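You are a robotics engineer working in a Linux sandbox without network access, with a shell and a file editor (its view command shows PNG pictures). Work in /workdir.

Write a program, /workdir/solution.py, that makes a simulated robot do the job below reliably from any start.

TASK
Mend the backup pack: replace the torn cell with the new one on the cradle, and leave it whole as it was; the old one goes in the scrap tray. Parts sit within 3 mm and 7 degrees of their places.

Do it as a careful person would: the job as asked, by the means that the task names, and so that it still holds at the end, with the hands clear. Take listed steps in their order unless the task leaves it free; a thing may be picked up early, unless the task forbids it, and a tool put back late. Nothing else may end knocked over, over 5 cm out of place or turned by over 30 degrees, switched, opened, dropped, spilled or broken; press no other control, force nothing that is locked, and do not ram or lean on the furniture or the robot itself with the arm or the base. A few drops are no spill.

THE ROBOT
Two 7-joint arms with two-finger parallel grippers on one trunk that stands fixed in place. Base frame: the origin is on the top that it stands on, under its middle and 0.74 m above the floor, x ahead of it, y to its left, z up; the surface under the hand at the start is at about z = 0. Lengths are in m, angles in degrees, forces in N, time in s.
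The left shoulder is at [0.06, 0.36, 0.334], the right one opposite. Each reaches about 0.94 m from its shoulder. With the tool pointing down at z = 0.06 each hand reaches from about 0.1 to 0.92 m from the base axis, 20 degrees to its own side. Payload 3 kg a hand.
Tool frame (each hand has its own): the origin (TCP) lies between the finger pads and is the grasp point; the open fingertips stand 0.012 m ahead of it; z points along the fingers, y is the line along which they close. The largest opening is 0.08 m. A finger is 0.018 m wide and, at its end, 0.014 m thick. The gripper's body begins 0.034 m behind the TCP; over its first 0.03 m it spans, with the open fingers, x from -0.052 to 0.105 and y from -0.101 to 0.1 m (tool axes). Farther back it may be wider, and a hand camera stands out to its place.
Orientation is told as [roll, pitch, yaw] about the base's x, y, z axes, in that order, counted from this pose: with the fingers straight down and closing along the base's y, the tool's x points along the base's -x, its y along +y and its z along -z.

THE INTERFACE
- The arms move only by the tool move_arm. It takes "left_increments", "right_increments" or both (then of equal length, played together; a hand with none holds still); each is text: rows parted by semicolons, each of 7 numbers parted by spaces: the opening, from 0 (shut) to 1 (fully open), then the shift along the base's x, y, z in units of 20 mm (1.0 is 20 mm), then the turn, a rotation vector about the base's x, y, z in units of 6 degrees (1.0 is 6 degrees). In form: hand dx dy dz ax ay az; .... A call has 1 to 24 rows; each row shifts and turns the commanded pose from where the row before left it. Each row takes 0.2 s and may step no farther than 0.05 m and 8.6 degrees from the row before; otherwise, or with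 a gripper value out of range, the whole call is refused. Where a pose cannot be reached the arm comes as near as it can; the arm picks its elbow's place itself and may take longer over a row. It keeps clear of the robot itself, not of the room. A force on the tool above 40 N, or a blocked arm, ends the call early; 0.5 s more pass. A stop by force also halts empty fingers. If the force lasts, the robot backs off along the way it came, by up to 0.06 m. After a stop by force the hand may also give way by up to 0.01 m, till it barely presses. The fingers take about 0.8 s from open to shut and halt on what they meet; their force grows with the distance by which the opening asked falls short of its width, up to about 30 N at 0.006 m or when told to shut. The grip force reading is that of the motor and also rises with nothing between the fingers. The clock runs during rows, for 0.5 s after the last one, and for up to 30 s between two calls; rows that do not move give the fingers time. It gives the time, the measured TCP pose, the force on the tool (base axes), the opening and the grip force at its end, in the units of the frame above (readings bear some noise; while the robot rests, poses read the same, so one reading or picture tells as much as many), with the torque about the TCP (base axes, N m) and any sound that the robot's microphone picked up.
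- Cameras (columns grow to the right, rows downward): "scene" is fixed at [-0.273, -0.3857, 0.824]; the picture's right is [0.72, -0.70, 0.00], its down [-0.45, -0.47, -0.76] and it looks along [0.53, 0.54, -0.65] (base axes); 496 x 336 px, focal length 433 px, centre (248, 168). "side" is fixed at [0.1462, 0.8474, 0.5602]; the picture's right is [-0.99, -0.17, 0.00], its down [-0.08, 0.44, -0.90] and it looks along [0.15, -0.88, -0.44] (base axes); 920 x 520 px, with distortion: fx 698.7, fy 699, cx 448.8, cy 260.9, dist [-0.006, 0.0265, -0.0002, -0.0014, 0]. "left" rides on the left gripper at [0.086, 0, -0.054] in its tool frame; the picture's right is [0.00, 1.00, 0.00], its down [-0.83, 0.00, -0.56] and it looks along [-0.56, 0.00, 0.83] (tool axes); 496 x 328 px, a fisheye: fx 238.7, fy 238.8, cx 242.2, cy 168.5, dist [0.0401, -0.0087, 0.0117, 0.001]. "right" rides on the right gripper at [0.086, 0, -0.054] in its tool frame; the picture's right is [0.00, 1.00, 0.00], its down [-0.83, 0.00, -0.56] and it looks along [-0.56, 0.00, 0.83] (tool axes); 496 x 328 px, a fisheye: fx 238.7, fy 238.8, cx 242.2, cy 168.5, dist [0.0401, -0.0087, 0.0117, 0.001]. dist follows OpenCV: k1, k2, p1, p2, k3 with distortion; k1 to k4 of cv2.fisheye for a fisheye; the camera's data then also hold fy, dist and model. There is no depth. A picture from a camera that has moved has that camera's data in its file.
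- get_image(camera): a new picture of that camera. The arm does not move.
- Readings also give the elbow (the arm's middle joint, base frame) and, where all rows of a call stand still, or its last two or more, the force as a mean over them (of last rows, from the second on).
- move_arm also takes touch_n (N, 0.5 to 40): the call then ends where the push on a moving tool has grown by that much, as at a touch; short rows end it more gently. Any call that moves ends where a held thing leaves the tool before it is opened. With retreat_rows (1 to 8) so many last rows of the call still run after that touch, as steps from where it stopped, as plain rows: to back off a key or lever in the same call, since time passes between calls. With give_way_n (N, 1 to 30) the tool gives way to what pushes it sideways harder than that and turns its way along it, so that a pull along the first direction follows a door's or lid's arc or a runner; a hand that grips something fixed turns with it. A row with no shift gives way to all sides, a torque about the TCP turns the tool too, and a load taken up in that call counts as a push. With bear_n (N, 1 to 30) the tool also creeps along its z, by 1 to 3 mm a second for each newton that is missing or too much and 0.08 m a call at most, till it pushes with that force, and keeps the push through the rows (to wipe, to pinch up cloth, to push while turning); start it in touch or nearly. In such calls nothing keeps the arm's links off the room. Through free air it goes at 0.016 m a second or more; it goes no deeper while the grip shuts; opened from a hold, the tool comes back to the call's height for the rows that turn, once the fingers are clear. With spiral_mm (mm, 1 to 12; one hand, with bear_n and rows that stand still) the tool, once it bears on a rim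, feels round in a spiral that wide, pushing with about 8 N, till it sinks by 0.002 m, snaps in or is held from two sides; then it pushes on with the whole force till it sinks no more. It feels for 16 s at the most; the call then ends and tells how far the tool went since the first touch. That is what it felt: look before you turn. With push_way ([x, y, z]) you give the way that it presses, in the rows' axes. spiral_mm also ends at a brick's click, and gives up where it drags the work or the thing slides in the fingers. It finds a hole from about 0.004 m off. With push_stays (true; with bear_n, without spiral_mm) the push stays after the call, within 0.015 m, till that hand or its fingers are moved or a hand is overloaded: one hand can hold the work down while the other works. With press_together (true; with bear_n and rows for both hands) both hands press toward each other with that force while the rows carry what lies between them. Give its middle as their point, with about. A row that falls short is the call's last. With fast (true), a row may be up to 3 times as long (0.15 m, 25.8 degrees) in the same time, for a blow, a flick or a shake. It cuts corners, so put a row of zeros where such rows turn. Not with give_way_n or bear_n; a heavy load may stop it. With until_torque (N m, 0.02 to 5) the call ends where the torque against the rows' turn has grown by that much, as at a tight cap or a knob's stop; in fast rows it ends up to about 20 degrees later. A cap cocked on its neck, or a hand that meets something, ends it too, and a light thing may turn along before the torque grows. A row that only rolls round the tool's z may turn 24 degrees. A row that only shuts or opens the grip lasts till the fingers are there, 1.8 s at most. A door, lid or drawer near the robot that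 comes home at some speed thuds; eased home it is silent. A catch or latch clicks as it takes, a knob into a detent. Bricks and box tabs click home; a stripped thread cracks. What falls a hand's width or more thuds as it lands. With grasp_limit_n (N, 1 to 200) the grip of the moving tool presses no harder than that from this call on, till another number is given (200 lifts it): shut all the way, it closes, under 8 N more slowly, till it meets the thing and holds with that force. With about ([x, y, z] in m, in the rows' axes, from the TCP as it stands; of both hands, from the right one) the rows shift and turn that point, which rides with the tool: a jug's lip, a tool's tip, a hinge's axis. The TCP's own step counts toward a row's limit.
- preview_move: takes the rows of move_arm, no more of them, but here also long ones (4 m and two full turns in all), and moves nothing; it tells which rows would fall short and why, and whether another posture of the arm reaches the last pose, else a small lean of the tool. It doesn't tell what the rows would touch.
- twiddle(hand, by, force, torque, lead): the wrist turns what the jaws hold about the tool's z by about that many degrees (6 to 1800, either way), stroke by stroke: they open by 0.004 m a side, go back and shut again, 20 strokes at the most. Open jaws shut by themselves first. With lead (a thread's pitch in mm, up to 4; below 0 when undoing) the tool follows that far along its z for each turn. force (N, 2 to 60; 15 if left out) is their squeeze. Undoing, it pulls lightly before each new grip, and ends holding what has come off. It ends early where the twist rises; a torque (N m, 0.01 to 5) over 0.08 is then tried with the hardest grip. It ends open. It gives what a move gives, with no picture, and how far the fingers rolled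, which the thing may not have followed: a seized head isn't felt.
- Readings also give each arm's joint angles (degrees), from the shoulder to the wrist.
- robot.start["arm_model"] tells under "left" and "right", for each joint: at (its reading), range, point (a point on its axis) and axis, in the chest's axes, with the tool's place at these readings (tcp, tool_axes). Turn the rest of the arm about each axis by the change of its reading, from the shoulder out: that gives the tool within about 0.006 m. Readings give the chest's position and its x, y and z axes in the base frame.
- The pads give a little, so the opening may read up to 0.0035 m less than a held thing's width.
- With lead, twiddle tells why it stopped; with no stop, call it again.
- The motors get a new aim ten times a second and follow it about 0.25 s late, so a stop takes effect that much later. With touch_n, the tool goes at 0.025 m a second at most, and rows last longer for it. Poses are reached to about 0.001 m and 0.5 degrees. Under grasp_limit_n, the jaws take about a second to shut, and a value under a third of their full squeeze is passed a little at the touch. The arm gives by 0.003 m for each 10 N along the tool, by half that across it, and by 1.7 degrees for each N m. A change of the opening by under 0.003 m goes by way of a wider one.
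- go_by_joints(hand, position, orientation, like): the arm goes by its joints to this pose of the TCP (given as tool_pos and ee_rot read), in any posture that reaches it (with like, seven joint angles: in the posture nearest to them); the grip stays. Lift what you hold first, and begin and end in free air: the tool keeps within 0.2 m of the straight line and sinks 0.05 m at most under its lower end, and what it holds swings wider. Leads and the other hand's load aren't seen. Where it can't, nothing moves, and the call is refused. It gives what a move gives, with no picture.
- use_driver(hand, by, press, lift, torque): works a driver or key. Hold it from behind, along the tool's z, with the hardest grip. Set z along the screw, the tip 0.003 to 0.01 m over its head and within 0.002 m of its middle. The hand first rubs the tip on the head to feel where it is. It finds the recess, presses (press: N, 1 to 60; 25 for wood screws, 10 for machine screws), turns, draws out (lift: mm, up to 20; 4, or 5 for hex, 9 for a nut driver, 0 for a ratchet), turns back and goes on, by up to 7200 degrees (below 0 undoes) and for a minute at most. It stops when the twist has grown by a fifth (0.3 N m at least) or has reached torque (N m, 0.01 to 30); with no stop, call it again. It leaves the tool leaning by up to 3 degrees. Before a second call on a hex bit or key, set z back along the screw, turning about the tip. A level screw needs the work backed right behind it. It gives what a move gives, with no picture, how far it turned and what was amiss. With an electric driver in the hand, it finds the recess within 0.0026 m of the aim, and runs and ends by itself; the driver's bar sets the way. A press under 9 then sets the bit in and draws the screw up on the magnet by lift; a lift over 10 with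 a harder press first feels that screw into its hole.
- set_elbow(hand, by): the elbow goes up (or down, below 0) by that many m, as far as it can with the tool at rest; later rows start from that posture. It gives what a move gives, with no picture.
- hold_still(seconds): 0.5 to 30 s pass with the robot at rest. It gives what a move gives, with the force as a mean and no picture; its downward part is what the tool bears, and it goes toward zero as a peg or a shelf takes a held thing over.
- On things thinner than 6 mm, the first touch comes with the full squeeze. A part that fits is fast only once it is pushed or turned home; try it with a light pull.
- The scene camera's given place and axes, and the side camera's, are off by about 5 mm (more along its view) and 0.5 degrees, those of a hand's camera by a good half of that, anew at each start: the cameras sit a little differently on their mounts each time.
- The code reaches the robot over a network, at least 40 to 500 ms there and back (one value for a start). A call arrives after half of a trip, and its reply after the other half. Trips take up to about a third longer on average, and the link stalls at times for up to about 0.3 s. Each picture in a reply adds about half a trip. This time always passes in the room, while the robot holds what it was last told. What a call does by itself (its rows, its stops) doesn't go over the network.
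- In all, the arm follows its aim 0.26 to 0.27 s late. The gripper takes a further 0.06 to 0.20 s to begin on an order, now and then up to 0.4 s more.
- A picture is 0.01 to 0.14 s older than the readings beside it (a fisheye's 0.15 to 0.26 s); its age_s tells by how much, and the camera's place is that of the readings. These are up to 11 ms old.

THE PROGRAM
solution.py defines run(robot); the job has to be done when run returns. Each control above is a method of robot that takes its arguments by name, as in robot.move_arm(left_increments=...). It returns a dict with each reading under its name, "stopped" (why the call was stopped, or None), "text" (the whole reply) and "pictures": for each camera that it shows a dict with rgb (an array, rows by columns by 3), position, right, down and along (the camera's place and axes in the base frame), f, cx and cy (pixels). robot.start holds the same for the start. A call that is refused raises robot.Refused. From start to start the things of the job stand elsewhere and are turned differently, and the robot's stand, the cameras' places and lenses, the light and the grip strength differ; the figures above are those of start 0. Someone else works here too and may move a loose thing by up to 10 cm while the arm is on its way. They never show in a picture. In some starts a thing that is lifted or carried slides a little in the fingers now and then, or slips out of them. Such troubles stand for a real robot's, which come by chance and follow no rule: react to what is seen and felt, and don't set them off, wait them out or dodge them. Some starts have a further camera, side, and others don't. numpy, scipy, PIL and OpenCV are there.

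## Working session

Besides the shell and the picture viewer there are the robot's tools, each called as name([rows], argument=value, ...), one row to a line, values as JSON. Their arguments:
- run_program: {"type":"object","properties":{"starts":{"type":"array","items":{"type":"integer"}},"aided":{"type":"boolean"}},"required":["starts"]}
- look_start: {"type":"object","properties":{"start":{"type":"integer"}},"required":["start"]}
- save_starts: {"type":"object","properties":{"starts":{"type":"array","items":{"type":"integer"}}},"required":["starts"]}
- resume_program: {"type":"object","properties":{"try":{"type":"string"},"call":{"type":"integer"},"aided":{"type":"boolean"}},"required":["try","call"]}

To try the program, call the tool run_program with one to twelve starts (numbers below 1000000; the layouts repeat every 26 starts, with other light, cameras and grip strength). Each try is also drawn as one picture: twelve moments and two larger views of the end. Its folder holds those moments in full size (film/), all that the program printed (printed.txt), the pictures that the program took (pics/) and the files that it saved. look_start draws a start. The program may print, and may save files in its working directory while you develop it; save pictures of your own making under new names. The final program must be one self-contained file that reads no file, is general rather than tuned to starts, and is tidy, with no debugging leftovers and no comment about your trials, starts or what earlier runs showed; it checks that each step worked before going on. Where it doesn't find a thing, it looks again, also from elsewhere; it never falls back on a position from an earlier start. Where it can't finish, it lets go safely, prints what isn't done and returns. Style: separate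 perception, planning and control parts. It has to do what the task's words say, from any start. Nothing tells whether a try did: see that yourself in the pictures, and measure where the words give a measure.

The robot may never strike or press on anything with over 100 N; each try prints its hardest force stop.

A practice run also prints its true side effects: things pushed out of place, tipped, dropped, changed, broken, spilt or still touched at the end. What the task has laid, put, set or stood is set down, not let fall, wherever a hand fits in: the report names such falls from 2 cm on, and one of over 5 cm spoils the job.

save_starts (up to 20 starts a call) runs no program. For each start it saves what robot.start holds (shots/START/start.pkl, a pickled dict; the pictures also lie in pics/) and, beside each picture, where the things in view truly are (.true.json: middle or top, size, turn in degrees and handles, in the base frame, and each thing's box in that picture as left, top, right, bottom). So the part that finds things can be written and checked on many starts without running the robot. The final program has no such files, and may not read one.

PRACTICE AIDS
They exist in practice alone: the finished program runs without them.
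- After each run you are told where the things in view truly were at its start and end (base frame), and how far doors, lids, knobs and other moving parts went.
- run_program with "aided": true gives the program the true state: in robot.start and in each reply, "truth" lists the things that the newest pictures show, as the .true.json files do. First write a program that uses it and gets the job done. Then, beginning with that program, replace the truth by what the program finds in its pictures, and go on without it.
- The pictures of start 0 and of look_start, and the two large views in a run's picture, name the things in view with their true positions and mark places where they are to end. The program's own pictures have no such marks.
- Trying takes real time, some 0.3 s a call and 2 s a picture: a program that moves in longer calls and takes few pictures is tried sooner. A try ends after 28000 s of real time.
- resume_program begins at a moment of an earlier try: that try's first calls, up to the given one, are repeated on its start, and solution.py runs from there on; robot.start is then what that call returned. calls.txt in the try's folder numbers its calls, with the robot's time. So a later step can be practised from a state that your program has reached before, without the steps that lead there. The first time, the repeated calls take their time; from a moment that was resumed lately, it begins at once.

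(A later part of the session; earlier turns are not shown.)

```bash
cd /workdir && ls && wc -l src/*.py && cat build.sh && cat src/g_task.py
```

```text
__pycache__
br.sh
build.sh
crop.py
dev.py
e1.py
e2.py
e3.py
e4.py
e5.py
e6.py
e7.py
e8.py
e9.py
ed.py
ev.sh
gw.py
harness.py
hc.py
inject.py
lg.sh
lst.py
m.py
mkresume.py
mont.py
pics
pl.sh
probe1.py
probe2.py
probe3.py
probe4.py
resume.py
runs
sh.sh
shots
solution.py
src
src_v1
src_v2
src_v3
start0
t1.py
t10.py
t11.py
t12.py
t13.py
t14.py
t15.py
t16.py
t17.py
t18.py
t19.py
t2.py
t20.py
t3.py
t4.py
t5.py
t6.py
t7.py
t8.py
t9.py
t_col.py
v
xlib.py
  223 src/a_geometry.py
  132 src/b_things.py
  214 src/c_vision.py
  208 src/d_search.py
  276 src/e_planning.py
  153 src/f_control.py
  534 src/g_task.py
 1740 total
#!/bin/bash
# build.sh [final | extra files...]
cd /workdir
if [ "$1" = final ]; then cat src/*.py > solution.py; else cat src/*.py harness.py "$@" > solution.py; fi
python -m py_compile solution.py && wc -l solution.py


# ======================================================================================
# The task
# ======================================================================================

ATTEMPTS = 12
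LOOK_HEIGHT = 0.05      # over a grip, for the last look at a thing
HOVER_HEIGHT = 0.012    # over a seat, for the last look at how a thing is held
PUSH_FORCE = 22.0       # the most that a part is pushed home with
STROKE_FORCE = 3.5      # with which the fingertips bear on a thing that they draw along
SEARCH_STEPS = ((0, 0), (0, 0), (1, 0), (-1, 0), (0, 0.8), (0, -0.8), (2, 0), (-2, 0))  # mm, round a seat
OUTLOOKS = (            # pairs of high poses over the bench: x, y toward the other arm, z, pitch, yaw
    ((0.42, -0.06, 0.36, 30, 0), (0.36, 0.16, 0.35, 32, 15)),
    ((0.45, 0.26, 0.4, 25, 50), (0.27, 0.08, 0.34, 35, 0)),
    ((0.42, -0.28, 0.4, 30, 0), (0.46, 0.0, 0.42, 15, 0)))
VIEWPOINTS = ((0.015, 0.045), (-0.06, 0), (0.015, -0.045))  # of the camera, round a place that it looks down on
WIDE, NARROW, WEDGING = (  # ways down round a thing: the opening beyond its width, and the gaps to its neighbours
    (0.014, PLAIN), (0.005, replace(TIGHT, fingers=0.0005)), (0.005, replace(TIGHT, fingers=-0.004)))


class Job:
    def __init__(self, robot):
        self.right, self.left = Arm(robot, "right"), Arm(robot, "left")
        self.arm = None
        self.lid, self.board = new_lid(), new_board()
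        self.clips = [new_clip("near clip"), new_clip("far clip")]
        self.torn_cell, self.new_cell = new_cell("torn cell", torn=True), new_cell("new cell")
        self.cells = [new_cell(f"cell {number + 1}") for number in range(len(CELL_OFFSETS))]
        self.pack, self.tray, self.cradle, self.leaflet = new_pack(), new_tray(), new_cradle(), new_leaflet()
        self.covers = [self.lid, self.board, *self.clips]
        self.scene = Scene([self.leaflet, *self.covers, self.pack, self.tray, self.cradle, self.torn_cell, self.new_cell,
                            *self.cells], [self.right.shape, self.left.shape])
        self.mat = None
        self.blocked = []       # places on the mat where something was in the way
        self.failed_grips = []  # poses of the hand in which it didn't get hold

    def steps(self):
        return [("look over the bench", self.get_ready),
                *[(f"take off the {part.name}", partial(self.take_off, part)) for part in self.covers],
                ("find the torn cell", self.find_torn_cell),
                ("put the torn cell in the scrap tray", self.scrap_torn_cell),
                *[(f"fit the {part.name}", partial(self.fit, part)) for part in (self.new_cell, *self.covers[::-1])]]

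    # ---- Getting about ---------------------------------------------------------------

    def use(self, arm):
        """One arm works at a time; the other is turned out of its way."""
        if arm is not self.arm:
            (self.left if arm is self.right else self.right).swing_to(REST_BEARING)
            self.arm = arm
            arm.swing_to(WORK_BEARING)

    def way_to(self, hand, then=()):
        """A way that is clear of the things on the bench, and that the robot says it can take; or None."""
        arm = self.arm
        if distance(arm.aim, arm.pose) > 0.004 or angle_between(arm.aim, arm.pose) > 1.5:
            arm.aim = arm.pose
        ways = self.scene.routes(arm.shape, arm.pose, hand, max(arm.width, arm.opening), arm.load)
        return next((way for way in itertools.islice(ways, 6) if arm.can_follow([*way, *then])), None)

    def can_get_to(self, hand):
        return self.way_to(raised(hand, LOOK_HEIGHT), then=[hand]) is not None

    def go_to(self, hand):
        arm, way = self.arm, self.way_to(hand)
        if way is None:
            raise Mishap("there is no clear way")
        for stops in (way[:-1], way[-1:]):
            if not np.allclose(arm.aim, hand):
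                if not arm.follow(stops, step=0.025 if arm.load else 0.035) or distance(arm.pose, stops[-1]) > 0.015:
                    raise Mishap("the hand fell short of where it was sent")
                arm.straighten()

    # ---- Looking ---------------------------------------------------------------------

    def look_from(self, hands, most=None):
        """Pictures from those of the hand's poses that it can get to."""
        arm, views = self.arm, []
        if not arm.load:
            arm.opening = FULL_OPENING
        for hand in hands:
            if len(views) != most and arm.shape.reaches(hand) and self.scene.clear(
                    arm.shape, hand, max(arm.width, arm.opening), arm.load, LOOKING):
                with suppress(Mishap):
                    self.go_to(hand)
                    views.append(arm.look())
        return views

    def look_down_on(self, pose, height):
        """Pictures of a place from so high above it, and from different sides."""
        eye = self.arm.camera.mount[:3, 3]
        turns = [make_pose(pitch=pitch, yaw=self.arm.shape.sign * yaw)
                 for pitch in (28, 12) for yaw in (0, 45, 90, 135, 180, -45)]
        views = []
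        for side in VIEWPOINTS:
            place = np.append(pose[:2, 3] + side, height)
            views += self.look_from([shifted(turn, place + (0, 0, up) - transform(turn, eye))
                                     for up in (0, 0.06) for turn in turns], most=1)
        return views

    def look_over_bench(self, outlook=OUTLOOKS[0]):
        sign = self.arm.shape.sign
        return self.look_from([make_pose((x, sign * y, z), 0, pitch, sign * yaw) for x, y, z, pitch, yaw in outlook])

    def survey(self, views):
        """Notes where the things round the pack stand."""
        for thing in (self.leaflet, self.tray, self.cradle):
            pose = search(views, thing, [thing.rest_z])
            if pose is not None:
                thing.pose = pose

    def find_pack(self):
        """Finds the closed pack, and corrects the camera by it; gives the pictures from on high."""
        views = []
        for outlook in OUTLOOKS:
            views += self.look_over_bench(outlook)
            pose = search(views, self.lid, [LID_Z])
            if pose is None:
                continue
            self.lid.pose = pose if pose[1, 0] > 0 else pose @ HALF_TURN
            self.pack.pose = at_height(self.lid.pose, 0)
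            learn_white(views, self.lid)
            self.survey(views)
            close = self.look_from([make_pose(pose[:3, 3] + (0, 0, 0.07), 0, pitch, self.arm.shape.sign * yaw)
                                    for pitch, yaw in ((10, 0), (0, 90), (10, 175), (0, 135), (0, 45))], most=3)
            pose = calibrate(close, self.lid) if len(close) > 1 else None
            if pose is not None:
                self.lid.pose, self.pack.pose = pose, at_height(pose, 0)
                return views
        raise GiveUp("the pack is nowhere to be seen")

    def get_ready(self):
        for arm in (self.left, self.right):
            arm.rise(SWING_Z - arm.aim[2, 3], step=0.035)
        views = []
        for arm in (self.left, self.right):
            self.use(arm)
            views += self.find_pack()
        self.survey(views)
        self.mat = FreeMat(views, self.pack)
        self.scene.fence_in(*self.mat.corners())
        self.lid.seat, self.board.seat = self.lid.pose, raised(self.pack.pose, BOARD_Z)
        for clip, offset in zip(self.clips, CLIP_OFFSETS):
            clip.seat = self.pack.pose @ make_pose((0, offset, CLIP_Z))
        for cell, offset in zip(self.cells, CELL_OFFSETS):
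            cell.seat = self.pack.pose @ make_pose((offset, 0, CELL_Z), yaw=90)
        for part in self.covers + self.cells:
            part.pose = part.seat
        for thing in (self.tray, self.cradle):
            if thing.pose is None:
                self.find_again(thing)
        self.new_cell.pose = raised(self.cradle.pose, CELL_Z)
        self.find_again(self.new_cell)

    def lookalikes(self, thing):
        """The things that it must not be mistaken for. No cell in the scrap tray passes for the new one."""
        return [other for other in self.scene.others(thing)
                if other.body.colour == thing.body.colour or (thing, other) == (self.new_cell, self.tray)]

    def find_again(self, thing):
        """Seeks a thing that may lie anyhow: first near where it was, then on the whole bench."""
        taken = self.lookalikes(thing)
        for outlook in (None, *OUTLOOKS):
            last = search_anyhow(self.look_over_bench(outlook), thing, None, taken) if outlook else thing.pose
            for height in () if last is None else (0.21, 0.17):
                views = self.look_down_on(last, height + thing.rest_z)
                pose = search_anyhow(views, thing, last, taken)
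                if pose is not None:
                    props = self.scene.hosts(thing, flat(pose, thing.rest_z), within=0.003)
                    thing.pose = laid_flat(views, thing, pose, within=0.003 if props else 0.012)
                    return
        raise Mishap(f"the {thing.name} is nowhere to be seen")

    def is_still_there(self, thing):
        """Looks from where the hand is and notes the thing's pose; tells whether that is as thought."""
        known, view, taken = thing.pose, self.arm.look(), self.lookalikes(thing)
        pose = best_fit([view], thing, either_way(thing, [known]), LYING, taken=taken)
        if pose is not None and distance(pose, known) < 0.006 and angle_between(pose, known) < 6:
            thing.pose = pose
            return True
        self.find_again(thing)
        return False

    def find_torn_cell(self):
        for height in (0.17, 0.2, 0.15):
            views = self.look_down_on(self.pack.pose, height)
            slot = find_torn_slot(views, self.torn_cell, [cell.seat for cell in self.cells]) if views else None
            if slot is not None:
                self.torn_cell.pose = self.torn_cell.seat = self.new_cell.seat = slot
                next(cell for cell in self.cells if cell.is_in_seat(slot)).pose = None
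                return
        raise GiveUp("no one cell stands out as torn")

    def check_hold(self):
        """Measures how the load lies in the fingers now."""
        load = self.arm.load
        hold = measure_hold(self.arm.look(), load.thing, load.hold)
        if hold is not None:
            load.hold = hold

    # ---- Picking up ------------------------------------------------------------------

    def can_put(self, arm, load, goal, margins=None):
        """Whether the arm can put down at the goal what it holds like that. On the mat there is room to spare."""
        margins = margins or (ROOMY if goal[2, 3] < load.thing.rest_z + 0.001 else PLAIN)
        return self.scene.workable(arm.shape, load, goal, load.opening_at(goal), margins)

    def arms(self):
        return sorted((self.right, self.left), key=lambda arm: arm is not self.arm)

    def grips(self, thing, pose, goals=None, room=WIDE):
        """Each arm and hold that can pick the thing up at the pose and, if given, bring it to a goal."""
        for arm, hold in itertools.product(self.arms(), holds_for(thing)):
            load, hand = Load(thing, hold), pose @ inverse(hold)
            if any(distance(hand, failed) < 0.005 and abs(hand[:3, 1] @ failed[:3, 1]) > 0.9
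                   for failed in self.failed_grips):
                continue
            if self.scene.workable(arm.shape, load, pose, load.opening_at(pose, room[0]), room[1]):
                held = Load(thing, squared(thing, hold))
                if goals is None or any(self.can_put(arm, held, goal) for goal in goals):
                    yield arm, load

    def choose_grip(self, thing, goals, rooms):
        """Calls up the arm that gets at the thing best; gives the hold and the opening to come down with, or None."""
        for room, wanted in itertools.product(rooms, (goals, None)):
            for arm, load in self.grips(thing, thing.pose, wanted, room):
                self.use(arm)
                arm.opening = FULL_OPENING
                if self.can_get_to(thing.pose @ inverse(load.hold)):
                    return load, load.opening_at(thing.pose, room[0])
        return None

    def approach(self, thing, goals):
        """Brings the hand over the thing and makes sure that it lies there; gives the grip."""
        for _ in range(5):
            grip = self.choose_grip(thing, goals(), (WIDE, NARROW))
            if grip is None and self.draw_out(thing):
                self.find_again(thing)
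                continue
            grip = grip or self.choose_grip(thing, goals(), [WEDGING])
            if grip is None:
                self.failed_grips.clear()
                raise Mishap(f"no hand gets at the {thing.name}")
            self.go_to(raised(thing.pose @ inverse(grip[0].hold), LOOK_HEIGHT))
            if self.is_still_there(thing):
                return grip
        raise Mishap(f"the {thing.name} can't be pinned down")

    def pick_up(self, thing, goals):
        load, opening = self.approach(thing, goals)
        arm, hand, width = self.arm, thing.pose @ inverse(load.hold), load.width()
        self.failed_grips.append(hand)
        arm.set_fingers(opening)
        arm.follow([arm.aim_for(raised(hand, 0.022))], step=0.015)
        arm.settle(raised(hand, 0.022), tolerance=0.0004 if opening - width < 0.008 else 0.0008)
        if arm.lower_to(hand[2, 3], touch=10) > 0.003:
            raise Mishap(f"the fingers met something on their way to the {thing.name}")
        arm.set_fingers(0)
        if not width - 0.004 < arm.width < width + (0.001 if thing.round else 0.003):
            self.let_go(opening + 0.003)
            raise Mishap(f"the fingers didn't close on the {thing.name}")
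        self.failed_grips.clear()
        arm.load = Load(thing, squared(thing, inverse(arm.pose) @ thing.pose))
        arm.rise(0.016, step=0.004)
        arm.rise(0.03, step=0.015)
        self.check_hold()

    # ---- Working with the shut fingertips ---------------------------------------------

    def point_at(self, hand):
        self.arm.set_fingers(0)
        self.go_to(raised(hand, LOOK_HEIGHT))
        self.arm.lower_to(hand[2, 3] + 0.012, touch=6, within=0.004)

    def stroke(self, thing, strokes):
        """Draws the fingertips along on the thing's top, by the first of the strokes that there is room for."""
        for hand, shift in strokes:
            for arm in self.arms():
                if not self.scene.can_stroke(arm.shape, thing, hand, shift):
                    continue
                self.use(arm)
                if self.can_get_to(hand):
                    self.point_at(hand)
                    arm.settle(at_height(hand, arm.pose[2, 3]), tolerance=0.0005)
                    arm.bear_down(STROKE_FORCE, lowest=hand[2, 3] - 0.005)
                    arm.follow([shifted(arm.aim, shift)], step=0.003, touch_n=12)
                    thing.pose = shifted(thing.pose, shift)
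                    arm.rise(LOOK_HEIGHT, step=0.01)
                    return True
        return False

    def draw_out(self, thing):
        """Slides a cell or clip that is hemmed in to where the fingers have room; tells whether it could."""
        if not thing.slim or thing.is_in_seat(thing.pose):
            return False
        shifts = (shift for shift in shifts_for(thing)
                  if self.scene.can_slide(thing, shift) and any(self.grips(thing, shifted(thing.pose, 0.9 * shift))))
        return self.stroke(thing, drags_for(thing, shifts))

    def tip_over(self, thing):
        """Lays down a clip that is held wrong side up, and rolls it onto its next face."""
        self.set_aside(thing, lambda spot: any(self.scene.can_stroke(self.arm.shape, thing, hand, 2 * shift)
                                               for hand, shift in tumbles_for(thing, spot)))
        self.arm.set_fingers(FULL_OPENING)
        self.is_still_there(thing)
        if self.stroke(thing, tumbles_for(thing, thing.pose)):
            thing.upside_down = False

    def press_home(self, thing):
        """Presses on a part that lies loose in its seat. A clip that doesn't snap in then is upside down."""
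        arm = self.arm
        for hand in (fingertips_on(thing, thing.seat, yaw) for yaw in (90, -90, 60, -60, 120, -120)):
            if (arm.shape.reaches(hand) and self.scene.clear(arm.shape, raised(hand, 0.008), 0, None, TIGHT)
                    and self.can_get_to(hand)):
                self.point_at(hand)
                self.push_home(hand)
                arm.rise(LOOK_HEIGHT, step=0.01)
                thing.upside_down = bool(thing.hole_x) and not arm.heard_snap()
                return

    # ---- Putting down ----------------------------------------------------------------

    def hand_for(self, goal):
        return goal @ inverse(self.arm.load.hold)

    def within_reach(self, goals):
        """Those of the goals that the load can be brought to as it is held; cramped ones come last."""
        for margins, goal in itertools.product((None, PLAIN, TIGHT), goals):
            if self.can_put(self.arm, self.arm.load, goal, margins) and self.can_get_to(self.hand_for(goal)):
                yield goal

    def let_go(self, opening):
        self.arm.release(opening)
        self.arm.rise(0.016, step=0.004)
        self.arm.rise(LOOK_HEIGHT - 0.016)

    def set_down(self, goal):
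        """Lowers the load till it rests at the goal, and lets go."""
        arm, thing = self.arm, self.arm.load.thing
        self.check_hold()
        arm.follow([arm.aim_for(raised(self.hand_for(goal), 0.035))], step=0.015)
        if arm.lower_to(self.hand_for(goal)[2, 3] + 0.007, touch=3.5, within=0.003) > 0.003:
            raise Mishap(f"something is in the way of the {thing.name}")
        arm.lower(0.017, touch=2.5, step=0.001)
        arm.lower_to(self.hand_for(goal)[2, 3], touch=3, within=0.003)
        resting = flat(thing.pose, goal[2, 3])
        self.let_go(arm.width + 0.014)
        thing.pose = resting

    def push_home(self, hand, loosely=False):
        """One try at going down to that pose till a part snaps in; tells whether it lies in its seat at least."""
        arm = self.arm
        arm.settle(at_height(hand, arm.pose[2, 3]))
        free_force = arm.force[2]
        arm.sounds.clear()
        arm.lower(arm.pose[2, 3] - hand[2, 3] - 0.001, touch=8)
        for _ in range(12):
            push, lack = arm.force[2] - free_force, arm.pose[2, 3] - hand[2, 3]
            if arm.heard_snap() or (loosely and push > 6 and lack < 0.0018):
                return True
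            if push > PUSH_FORCE or lack < -0.004:
                return not loosely and lack < 0.0035
            arm.play([raised(arm.aim, -0.0012)])
        return False

    def seat(self, goal):
        """Puts the load in its seat and looks whether it sits there."""
        arm, thing = self.arm, self.arm.load.thing
        hover = HOVER_HEIGHT + 0.008 * thing.round
        if thing.upside_down or lies_on_side(arm.view, thing):
            self.tip_over(thing)
            return False
        self.go_to(raised(self.hand_for(goal), LOOK_HEIGHT + 0.01))
        self.check_hold()
        arm.follow([arm.aim_for(raised(self.hand_for(goal), LOOK_HEIGHT))])
        if arm.lower_to(self.hand_for(goal)[2, 3] + hover, touch=4, within=0.003) > 0.003:
            arm.rise(0.006)
        for step in SEARCH_STEPS:
            self.check_hold()
            if not suits_seat(arm.load):
                break
            if self.push_home(self.hand_for(goal @ nudge((*step, 0, 0, 0, 0))), thing.round or tilt_of(goal) > 1):
                self.let_go(max(arm.load.opening_at(goal), arm.width + 0.0035))
                if not thing.round and not arm.heard_snap():
                    self.press_home(thing)
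                return self.sits_home(thing)
            arm.rise(self.hand_for(goal)[2, 3] + hover - arm.aim[2, 3], step=0.005)
        raise Mishap(f"the {thing.name} doesn't go home")

    def sits_home(self, thing):
        self.arm.set_fingers(FULL_OPENING)
        pose = best_fit([self.arm.look()], thing, [thing.seat], SEATED)
        if pose is None:
            self.find_again(thing)
        else:
            thing.pose = levelled(thing, pose)
        fast = thing.round or self.arm.heard_snap()
        return fast and distance(thing.pose, thing.seat) < 0.0028 and angle_between(thing.pose, thing.seat) < 4

    def park(self, goal):
        try:
            self.go_to(raised(self.hand_for(goal), LOOK_HEIGHT))
            self.set_down(goal)
        finally:
            if self.arm.load:
                self.blocked.append((goal, 0.05))
        return True

    def put_in_tray(self, goal):
        self.go_to(raised(self.hand_for(goal), LOOK_HEIGHT + 0.01))
        if not self.is_still_there(self.tray):
            return False
        self.set_down(goal)
        self.arm.set_fingers(FULL_OPENING)
        self.is_still_there(self.torn_cell)
        self.is_still_there(self.tray)
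        return lies_in(self.torn_cell, self.tray) and tilt_of(self.torn_cell.pose) < 8

    # ---- Moving a thing, with another attempt after each mishap -----------------------

    def parking(self, thing, near):
        """Places to lay a thing. One that is to stay there leaves room for the fingers and, if tall, for the hand."""
        reserved = list(self.blocked)
        if thing in self.covers:
            reserved += [(part.pose, part.width / 2 + 0.036) for part in self.covers if part is not thing]
            reserved += [(other.pose, 0.1 if thing is self.lid else 0.062) for other in (self.pack, self.tray, self.cradle)]
        return parking_goals(thing, self.scene, self.mat, self.right.shape, near, reserved)

    def move(self, thing, goals, put):
        """Brings the thing to one of the goals. Where one grip can't do it, it is gripped anew on the mat."""
        trouble = f"the {thing.name} doesn't stay where it is put"
        for attempt in range(ATTEMPTS):
            try:
                if not self.arm.load:
                    if attempt:
                        self.find_again(thing)
                    self.pick_up(thing, goals)
                wanted = goals()
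                goal = next(self.within_reach(wanted), None)
                if goal is None:
                    self.set_aside(thing, lambda spot: any(self.grips(thing, spot, wanted)))
                elif put(goal):
                    return
            except Mishap as mishap:
                trouble = str(mishap)
                print(f"Trying again: {trouble}.")
                self.back_off()
        raise GiveUp(trouble)

    def set_aside(self, thing, suits):
        """Lays the load on the handiest place on the mat that suits."""
        spot = next(filter(suits, self.within_reach(self.parking(thing, thing.seat))), None)
        if spot is None:
            raise Mishap(f"there is no place for the {thing.name}")
        self.park(spot)

    def back_off(self):
        with suppress(Mishap):
            self.arm.rise(max(0.01, 0.13 - self.arm.aim[2, 3]), step=0.012)

    def thrifty_spot(self, parts, choices=25):
        """A place for the first of the parts that leaves places for all the others; None if none does."""
        part, *later = parts
        load, known, tried = Load(part, next(holds_for(part))), part.pose, []
        for spot in self.parking(part, self.pack.pose):
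            if len(tried) == choices:
                break
            if (any(distance(spot, other) < 0.04 for other in tried)
                    or not any(self.can_put(arm, load, spot) for arm in (self.right, self.left))):
                continue
            part.pose = spot
            leaves_room = not later or self.thrifty_spot(later, choices=1) is not None
            part.pose = known
            if leaves_room:
                return spot
            tried.append(spot)
        return None

    def take_off(self, part):
        if part.two_ended:  # it has to go back the same way round
            self.find_again(part)
            if part.pose[:3, 0] @ part.seat[:3, 0] < 0:
                part.seat = part.seat @ HALF_TURN
            part.pose = part.seat
        spot = self.thrifty_spot(self.covers[self.covers.index(part):] + [self.new_cell])

        def goals():
            spots = self.parking(part, self.pack.pose)
            return sorted(spots, key=lambda other: spot is None or not np.allclose(other, spot))

        self.move(part, goals, self.park)

    def scrap_torn_cell(self):
        try:
            self.move(self.torn_cell, lambda: tray_goals(self.torn_cell, self.tray), self.put_in_tray)
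        except GiveUp:
            if self.arm.load or not lies_in(self.torn_cell, self.tray):
                raise
            print("The torn cell slipped into the scrap tray and stays there as it fell.")

    def fit(self, part):
        self.move(part, partial(seat_goals, part), self.seat)

    def stand_clear(self):
        """Sets down what is still held, and takes the hand away."""
        arm = self.arm
        if arm and arm.load:
            with suppress(Mishap):
                thing = arm.load.thing
                spot = next(self.within_reach(self.parking(thing, thing.pose)), None)
                if spot is not None:
                    self.park(spot)
        with suppress(Mishap):
            if arm and arm.load:
                arm.lower(arm.pose[2, 3], touch=3)
                self.let_go(arm.width + 0.008)
        if arm:
            arm.rise(max(0.0, 0.33 - arm.aim[2, 3]))


def run(robot):
    job = Job(robot)
    steps = job.steps()
    try:
        while steps:
            steps[0][1]()
            steps.pop(0)
    except (GiveUp, Mishap, robot.Refused) as trouble:
        print(f"Stopped: {trouble}. Not done: {'; '.join(name for name, _ in steps)}.")
    else:
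        print("The new cell is in, the pack is closed and the torn cell lies in the scrap tray.")
    with suppress(Mishap, robot.Refused):
        job.stand_clear()
```

```bash
cd /workdir && cat src/a_geometry.py src/b_things.py
```

```text
"""Mends the backup pack: swaps its torn cell for the new one and closes it again.

The file has five parts: geometry, perception, planning, control and the task itself.
Lengths are in m, angles in degrees, forces in N. A pose is a 4 x 4 matrix in the base frame.
A part's frame has x along its length and z up. A hand's frame lies at the TCP and, with the
fingers straight down, has z up, y along the closing line and the camera on its -x side.
"""
import itertools
import re
from contextlib import suppress
from dataclasses import dataclass, replace
from functools import partial

import cv2
import numpy as np
from scipy import ndimage
from scipy.optimize import least_squares
from scipy.spatial.transform import Rotation


# ======================================================================================
# Geometry
# ======================================================================================

def make_pose(position=(0, 0, 0), roll=0.0, pitch=0.0, yaw=0.0):
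    pose = np.eye(4)
    pose[:3, :3] = Rotation.from_euler("xyz", [roll, pitch, yaw], degrees=True).as_matrix()
    pose[:3, 3] = position
    return pose


HALF_TURN = make_pose(yaw=180)


def nudge(step):
    """The pose of a small step: a shift in mm, then a rotation vector in degrees."""
    pose = np.eye(4)
    pose[:3, :3] = cv2.Rodrigues(np.radians(np.asarray(step[3:], float)))[0]
    pose[:3, 3] = np.asarray(step[:3]) / 1000
    return pose


def inverse(pose):
    result = np.eye(4)
    result[:3, :3] = pose[:3, :3].T
    result[:3, 3] = -pose[:3, :3].T @ pose[:3, 3]
    return result


def transform(pose, points):
    return np.asarray(points, float) @ pose[:3, :3].T + pose[:3, 3]


def shifted(pose, shift):
    result = pose.copy()
    result[:3, 3] += shift
    return result


def raised(pose, by):
    return shifted(pose, (0, 0, by))


def at_height(pose, z):
    return raised(pose, z - pose[2, 3])


def unit(vectors):
    return vectors / np.maximum(np.linalg.norm(vectors, axis=-1, keepdims=True), 1e-12)


def wrapped(angle, middle=0.0):
    return (angle - middle + 180) % 360 - 180 + middle


def yaw_of(pose):
    return float(np.degrees(np.arctan2(pose[1, 0], pose[0, 0])))


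def flat(pose, z):
    return make_pose((*pose[:2, 3], z), yaw=yaw_of(pose))


def tilt_of(pose):
    return float(np.degrees(np.arccos(np.clip(pose[2, 2], -1, 1))))


def angles_of(pose):
    return Rotation.from_matrix(pose[:3, :3]).as_euler("xyz", degrees=True)


def distance(a, b):
    return float(np.linalg.norm(a[:3, 3] - b[:3, 3]))


def turn_between(a, b):
    """The rotation vector about the base's axes that takes pose a to pose b."""
    return Rotation.from_matrix(b[:3, :3] @ a[:3, :3].T).as_rotvec(degrees=True)


def angle_between(a, b):
    return float(np.linalg.norm(turn_between(a, b)))


def spaced(start, end, spacing, margin=0.0):
    """Points along a line, leaving out a margin at both of its ends."""
    start, end = np.asarray(start, float), np.asarray(end, float)
    length = np.linalg.norm(end - start)
    if length <= 2 * margin:
        return np.zeros((0, 3))
    shares = np.linspace(margin, length - margin, max(4, int(length / spacing))) / length
    return start + shares[:, None] * (end - start)


class Box:
    def __init__(self, size, centre=(0, 0, 0), colour=None):
        self.half = np.array(size) / 2
        self.centre = np.array(centre, float)
        self.colour = colour

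    def gap(self, points):
        """How far the points lie outside; below 0 inside."""
        beyond = np.abs(points - self.centre) - self.half
        return np.linalg.norm(np.maximum(beyond, 0), axis=-1) + np.minimum(beyond.max(-1), 0)

    def edges(self):
        """Each edge's two ends, and the outward normals of the two faces that meet in it."""
        axes = np.eye(3)
        for k, s, t in itertools.product(range(3), (-1, 1), (-1, 1)):
            first, second = s * axes[(k + 1) % 3], t * axes[(k + 2) % 3]
            middle = self.centre + (first + second) * self.half
            yield middle - axes[k] * self.half, middle + axes[k] * self.half, first, second

    def surface(self, spacing=0.015):
        lines = [np.linspace(-1, 1, 2 + int(2 * half / spacing)) for half in self.half]
        lattice = np.array(list(itertools.product(*lines)))
        return self.centre + lattice[np.abs(lattice).max(1) == 1] * self.half

    def outline(self, eye):
        """Points on the silhouette seen from the eye, the ways along it and the ways inward."""
        points, ways = [np.zeros((0, 3))], [np.zeros((0, 3))]
        for a, b, first, second in self.edges():
            if (first @ (eye - a) > 0) != (second @ (eye - a) > 0):
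                points.append(spaced(a, b, 0.003, margin=0.0025))
                ways.append(np.tile(unit(b - a), (len(points[-1]), 1)))
        return np.vstack(points), np.vstack(ways), unit(self.centre - np.vstack(points))

    def face(self, eye):
        """Points spread over the top, for telling its colour."""
        shares = np.array(list(itertools.product(np.linspace(-0.85, 0.85, 9), np.linspace(-0.6, 0.6, 4), [1])))
        return self.centre + shares * self.half

    def hides(self, eye, points, margin=0.0):
        """Whether the box stands between the eye and each point."""
        rays = points - eye
        rays = np.where(np.abs(rays) < 1e-9, 1e-9, rays)
        low = (self.centre - self.half - margin - eye) / rays
        high = (self.centre + self.half + margin - eye) / rays
        enter, leave = np.minimum(low, high).max(-1), np.maximum(low, high).min(-1)
        return (enter < leave) & (enter < 1) & (leave > 0)


class Rod(Box):
    """A cylinder along x."""

    def __init__(self, length, diameter, centre=(0, 0, 0), colour=None):
        super().__init__((length, diameter, diameter), centre, colour)

    def gap(self, points):
        x, y, z = np.moveaxis(points - self.centre, -1, 0)
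        along, across = np.abs(x) - self.half[0], np.hypot(y, z) - self.half[1]
        return np.hypot(np.maximum(along, 0), np.maximum(across, 0)) + np.minimum(np.maximum(along, across), 0)

    def arc(self, end, middle):
        angles = middle + np.linspace(-1.1, 1.1, 12)
        points = np.c_[np.full(12, end), np.cos(angles), np.sin(angles)] * self.half
        return points + self.centre, np.c_[np.zeros(12), -np.sin(angles), np.cos(angles)]

    def outline(self, eye):
        eye = eye - self.centre
        facing = np.arctan2(eye[2], eye[1])
        spread = np.arccos(min(1.0, self.half[1] / np.hypot(eye[1], eye[2])))
        pieces = []
        for side in (-1, 1):
            tip = np.array([1, np.cos(facing + side * spread), np.sin(facing + side * spread)]) * self.half
            flank = spaced(tip * (-1, 1, 1), tip, 0.002, margin=0.002) + self.centre
            pieces.append((flank, np.tile([1.0, 0, 0], (len(flank), 1))))
            pieces.append(self.arc(side, facing + np.pi * (side * eye[0] > self.half[0])))
        points, ways = map(np.vstack, zip(*pieces))
        return points, ways, unit(self.centre - points)

    def face(self, eye):
        angles = np.arctan2(eye[2], eye[1]) + np.array([-0.6, -0.2, 0.2, 0.6])
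        shares = [(x, np.cos(a), np.sin(a)) for x in np.linspace(-0.9, 0.9, 9) for a in angles]
        return self.centre + np.array(shares) * self.half

    def hides(self, eye, points, margin=0.0):
        return np.zeros(len(points), bool)


class Band(Rod):
    """A ring printed round a rod."""

    def outline(self, eye):
        facing = np.arctan2(eye[2], eye[1])
        points, ways = map(np.vstack, zip(self.arc(-1, facing), self.arc(1, facing)))
        return points, ways, unit((self.centre - points) * (1, 0, 0))


class Patch(Rod):
    """A stretch of a rod that has another colour, but no clear edge."""

    def outline(self, eye):
        return (np.zeros((0, 3)),) * 3


class Capsule:
    def __init__(self, start, end, radius):
        self.start, self.span, self.radius = np.array(start, float), np.subtract(end, start), radius

    def gap(self, points):
        share = np.clip((points - self.start) @ self.span / (self.span @ self.span), 0, 1)
        return np.linalg.norm(points - self.start - share[:, None] * self.span, axis=-1) - self.radius


# ======================================================================================
# The things of the job
# ======================================================================================

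LID_Z, BOARD_Z, CLIP_Z, CELL_Z = 0.079, 0.056, 0.040, 0.017  # their origins' heights in the pack
CLIP_OFFSETS = (0.022, -0.022)                               # across the pack, from its middle
CELL_OFFSETS = (-0.048, -0.016, 0.016, 0.048)                # along it
CONTACT_X = 0.036                                            # from a cell's middle to its contacts
TRAY_FLOOR_Z = 0.004


@dataclass(eq=False)
class Thing:
    """A thing's shape and what is known of its place."""
    name: str
    solids: list                # as it shows in pictures; the first is its body
    hull: list = None           # as it stands in the way, where that differs
    rest_z: float = 0.0         # height of its origin where it lies on the bench
    rest_pitch: float = 0.0
    width: float = 0.0          # between the fingers
    grip_z: float = 0.0         # height of the TCP over its origin
    hole_x: float = 0.0         # from its middle to the holes that run down through its ends
    pose: np.ndarray = None
    seat: np.ndarray = None     # where it belongs in the pack
    upside_down: bool = False

    def __post_init__(self):
        self.hull = self.hull or self.solids
        self.body = self.solids[0]
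        self.round = isinstance(self.body, Rod)
        self.slim = self.body.half[1] < 0.01
        self.two_ended = any(abs(solid.centre[0]) > 0.01 for solid in self.solids[1:])
        self.surface = np.vstack([solid.surface() for solid in self.hull])
        low, high = self.surface.min(0), self.surface.max(0)
        self.bounds, self.top = Box(high - low, (low + high) / 2), high[2]

    def is_in_seat(self, pose):
        return self.seat is not None and distance(pose, self.seat) < 0.008 and abs(pose[:3, 0] @ self.seat[:3, 0]) > 0.97

    def gap(self, points):
        local = transform(inverse(self.pose), points)
        gaps = self.bounds.gap(local)
        near = gaps < 0.036
        if near.any():
            gaps[near] = np.min([solid.gap(local[near]) for solid in self.hull], 0)
        return gaps


def open_box(length, width, height, wall, floor):
    return [Box((length, width, floor), (0, 0, floor / 2)),
            *[Box((length, wall, height), (0, side * (width - wall) / 2, height / 2)) for side in (-1, 1)],
            *[Box((wall, width, height), (side * (length - wall) / 2, 0, height / 2)) for side in (-1, 1)]]


def new_lid():
    shell = Box((0.1814, 0.1054, 0.0498), (0, 0, -0.0401), "white")
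    handle = Box((0.0687, 0.0132, 0.0165), (0, 0, -0.005), "black")
    return Thing("lid", [shell, handle], rest_z=0.065, width=0.014)


def new_board():
    plate = Box((0.1574, 0.0515, 0.001), (0, 0, -0.0135), "green")
    heat_sink = Box((0.031, 0.023, 0.0145), (0, 0, -0.00575))
    fin_tops = Box((0.032, 0.024, 0.0001), (0, 0, 0.002), "white")
    socket_top = Box((0.0113, 0.022, 0.0001), (0.0604, 0, -0.0066), "white")
    socket = Box((0.012, 0.022, 0.007), (0.0604, 0, -0.01))
    return Thing("board", [plate, heat_sink, fin_tops, socket_top], [plate, heat_sink, fin_tops, socket],
                 rest_z=0.015, width=0.024, grip_z=0.002)


def new_clip(name):
    bar = Box((0.1507, 0.0113, 0.0112), (0, 0, -0.0077), "yellow")
    return Thing(name, [bar], rest_z=0.0133, width=0.012, hole_x=0.07)


def new_cell(name, torn=False):
    """A cell's x points to its plus end, which has the red ring."""
    sleeve = Rod(0.0649, 0.0183, (-0.0004, 0, 0), "blue")
    marks = [Band(0.0036, 0.0183, (0.0245, 0, 0), "red")] + [Patch(0.02, 0.0183, colour="grey")] * torn
    return Thing(name, [sleeve, *marks], [sleeve], rest_z=0.0091, width=0.018, grip_z=0.008)


def new_pack():
    """The pack's lower half, with its two rows of posts, its contacts and the strap that it is bolted by."""
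    posts = [Box((0.01, 0.054, 0.046), (x, 0, 0.023)) for x in (-0.071, 0.071)]
    contacts = [Box((0.012, 0.004, 0.024), (x, y, 0.012)) for x in CELL_OFFSETS for y in (-CONTACT_X, CONTACT_X)]
    strap = Box((0.23, 0.026, 0.006), (0, 0, 0.003))
    return Thing("pack", [*open_box(0.182, 0.106, 0.019, 0.007, 0.008), *posts, *contacts, strap])


def new_tray():
    outside = Box((0.118, 0.108, 0.025), (0, 0, 0.0125), "red")
    return Thing("scrap tray", [outside], open_box(0.12, 0.11, 0.025, 0.005, TRAY_FLOOR_Z))


def new_cradle():
    """The cradle is known by its plate with the cell that lies on it."""
    plate = Box((0.08, 0.06, 0.008), (0, 0, 0.004), "white")
    pegs = [Box((0.007, 0.003, 0.015), (x, y, 0.0075)) for x in (-0.023, 0.023) for y in (-0.0115, 0.0115)]
    return Thing("cradle", [plate, Rod(0.0649, 0.0183, (0, 0, CELL_Z), "blue")], [plate, *pegs])


def new_leaflet():
    """The leaflet's origin is the middle of its foot, and its x runs up the leaning sheet."""
    sheet = Box((0.3, 0.42, 0.003), (0.15, 0, 0), "white")
    with_stand = Box((0.3, 0.42, 0.03), (0.15, 0, -0.0135))
    return Thing("leaflet", [sheet], [with_stand], rest_z=0.0045, rest_pitch=-60.0)


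def finger_boxes(opening):
    """Both fingers in the hand's frame: the pad, and the shank that slants out to the body."""
    steps = (((0.018, 0.014, 0.022), 0.007, -0.001), ((0.019, 0.019, 0.012), 0.0125, 0.014),
             ((0.021, 0.019, 0.014), 0.0185, 0.027))
    return [Box(size, (0, side * (opening / 2 + y), z)) for side in (-1, 1) for size, y, z in steps]


def lies_in(thing, other):
    return other.body.gap(transform(inverse(other.pose) @ thing.pose, thing.body.centre)) < 0


def tilted(thing, pose, roll, pitch=0.0):
    """The pose, turned about the middle of the thing's body."""
    return pose @ make_pose(thing.body.centre, roll, pitch) @ make_pose(-thing.body.centre)


def levelled(thing, pose):
    """A round thing's pose, rolled about its length till z is as upright as can be."""
    if not thing.round:
        return pose
    return make_pose(pose[:3, 3], 0, -np.degrees(np.arcsin(np.clip(pose[2, 0], -1, 1))), yaw_of(pose))
```

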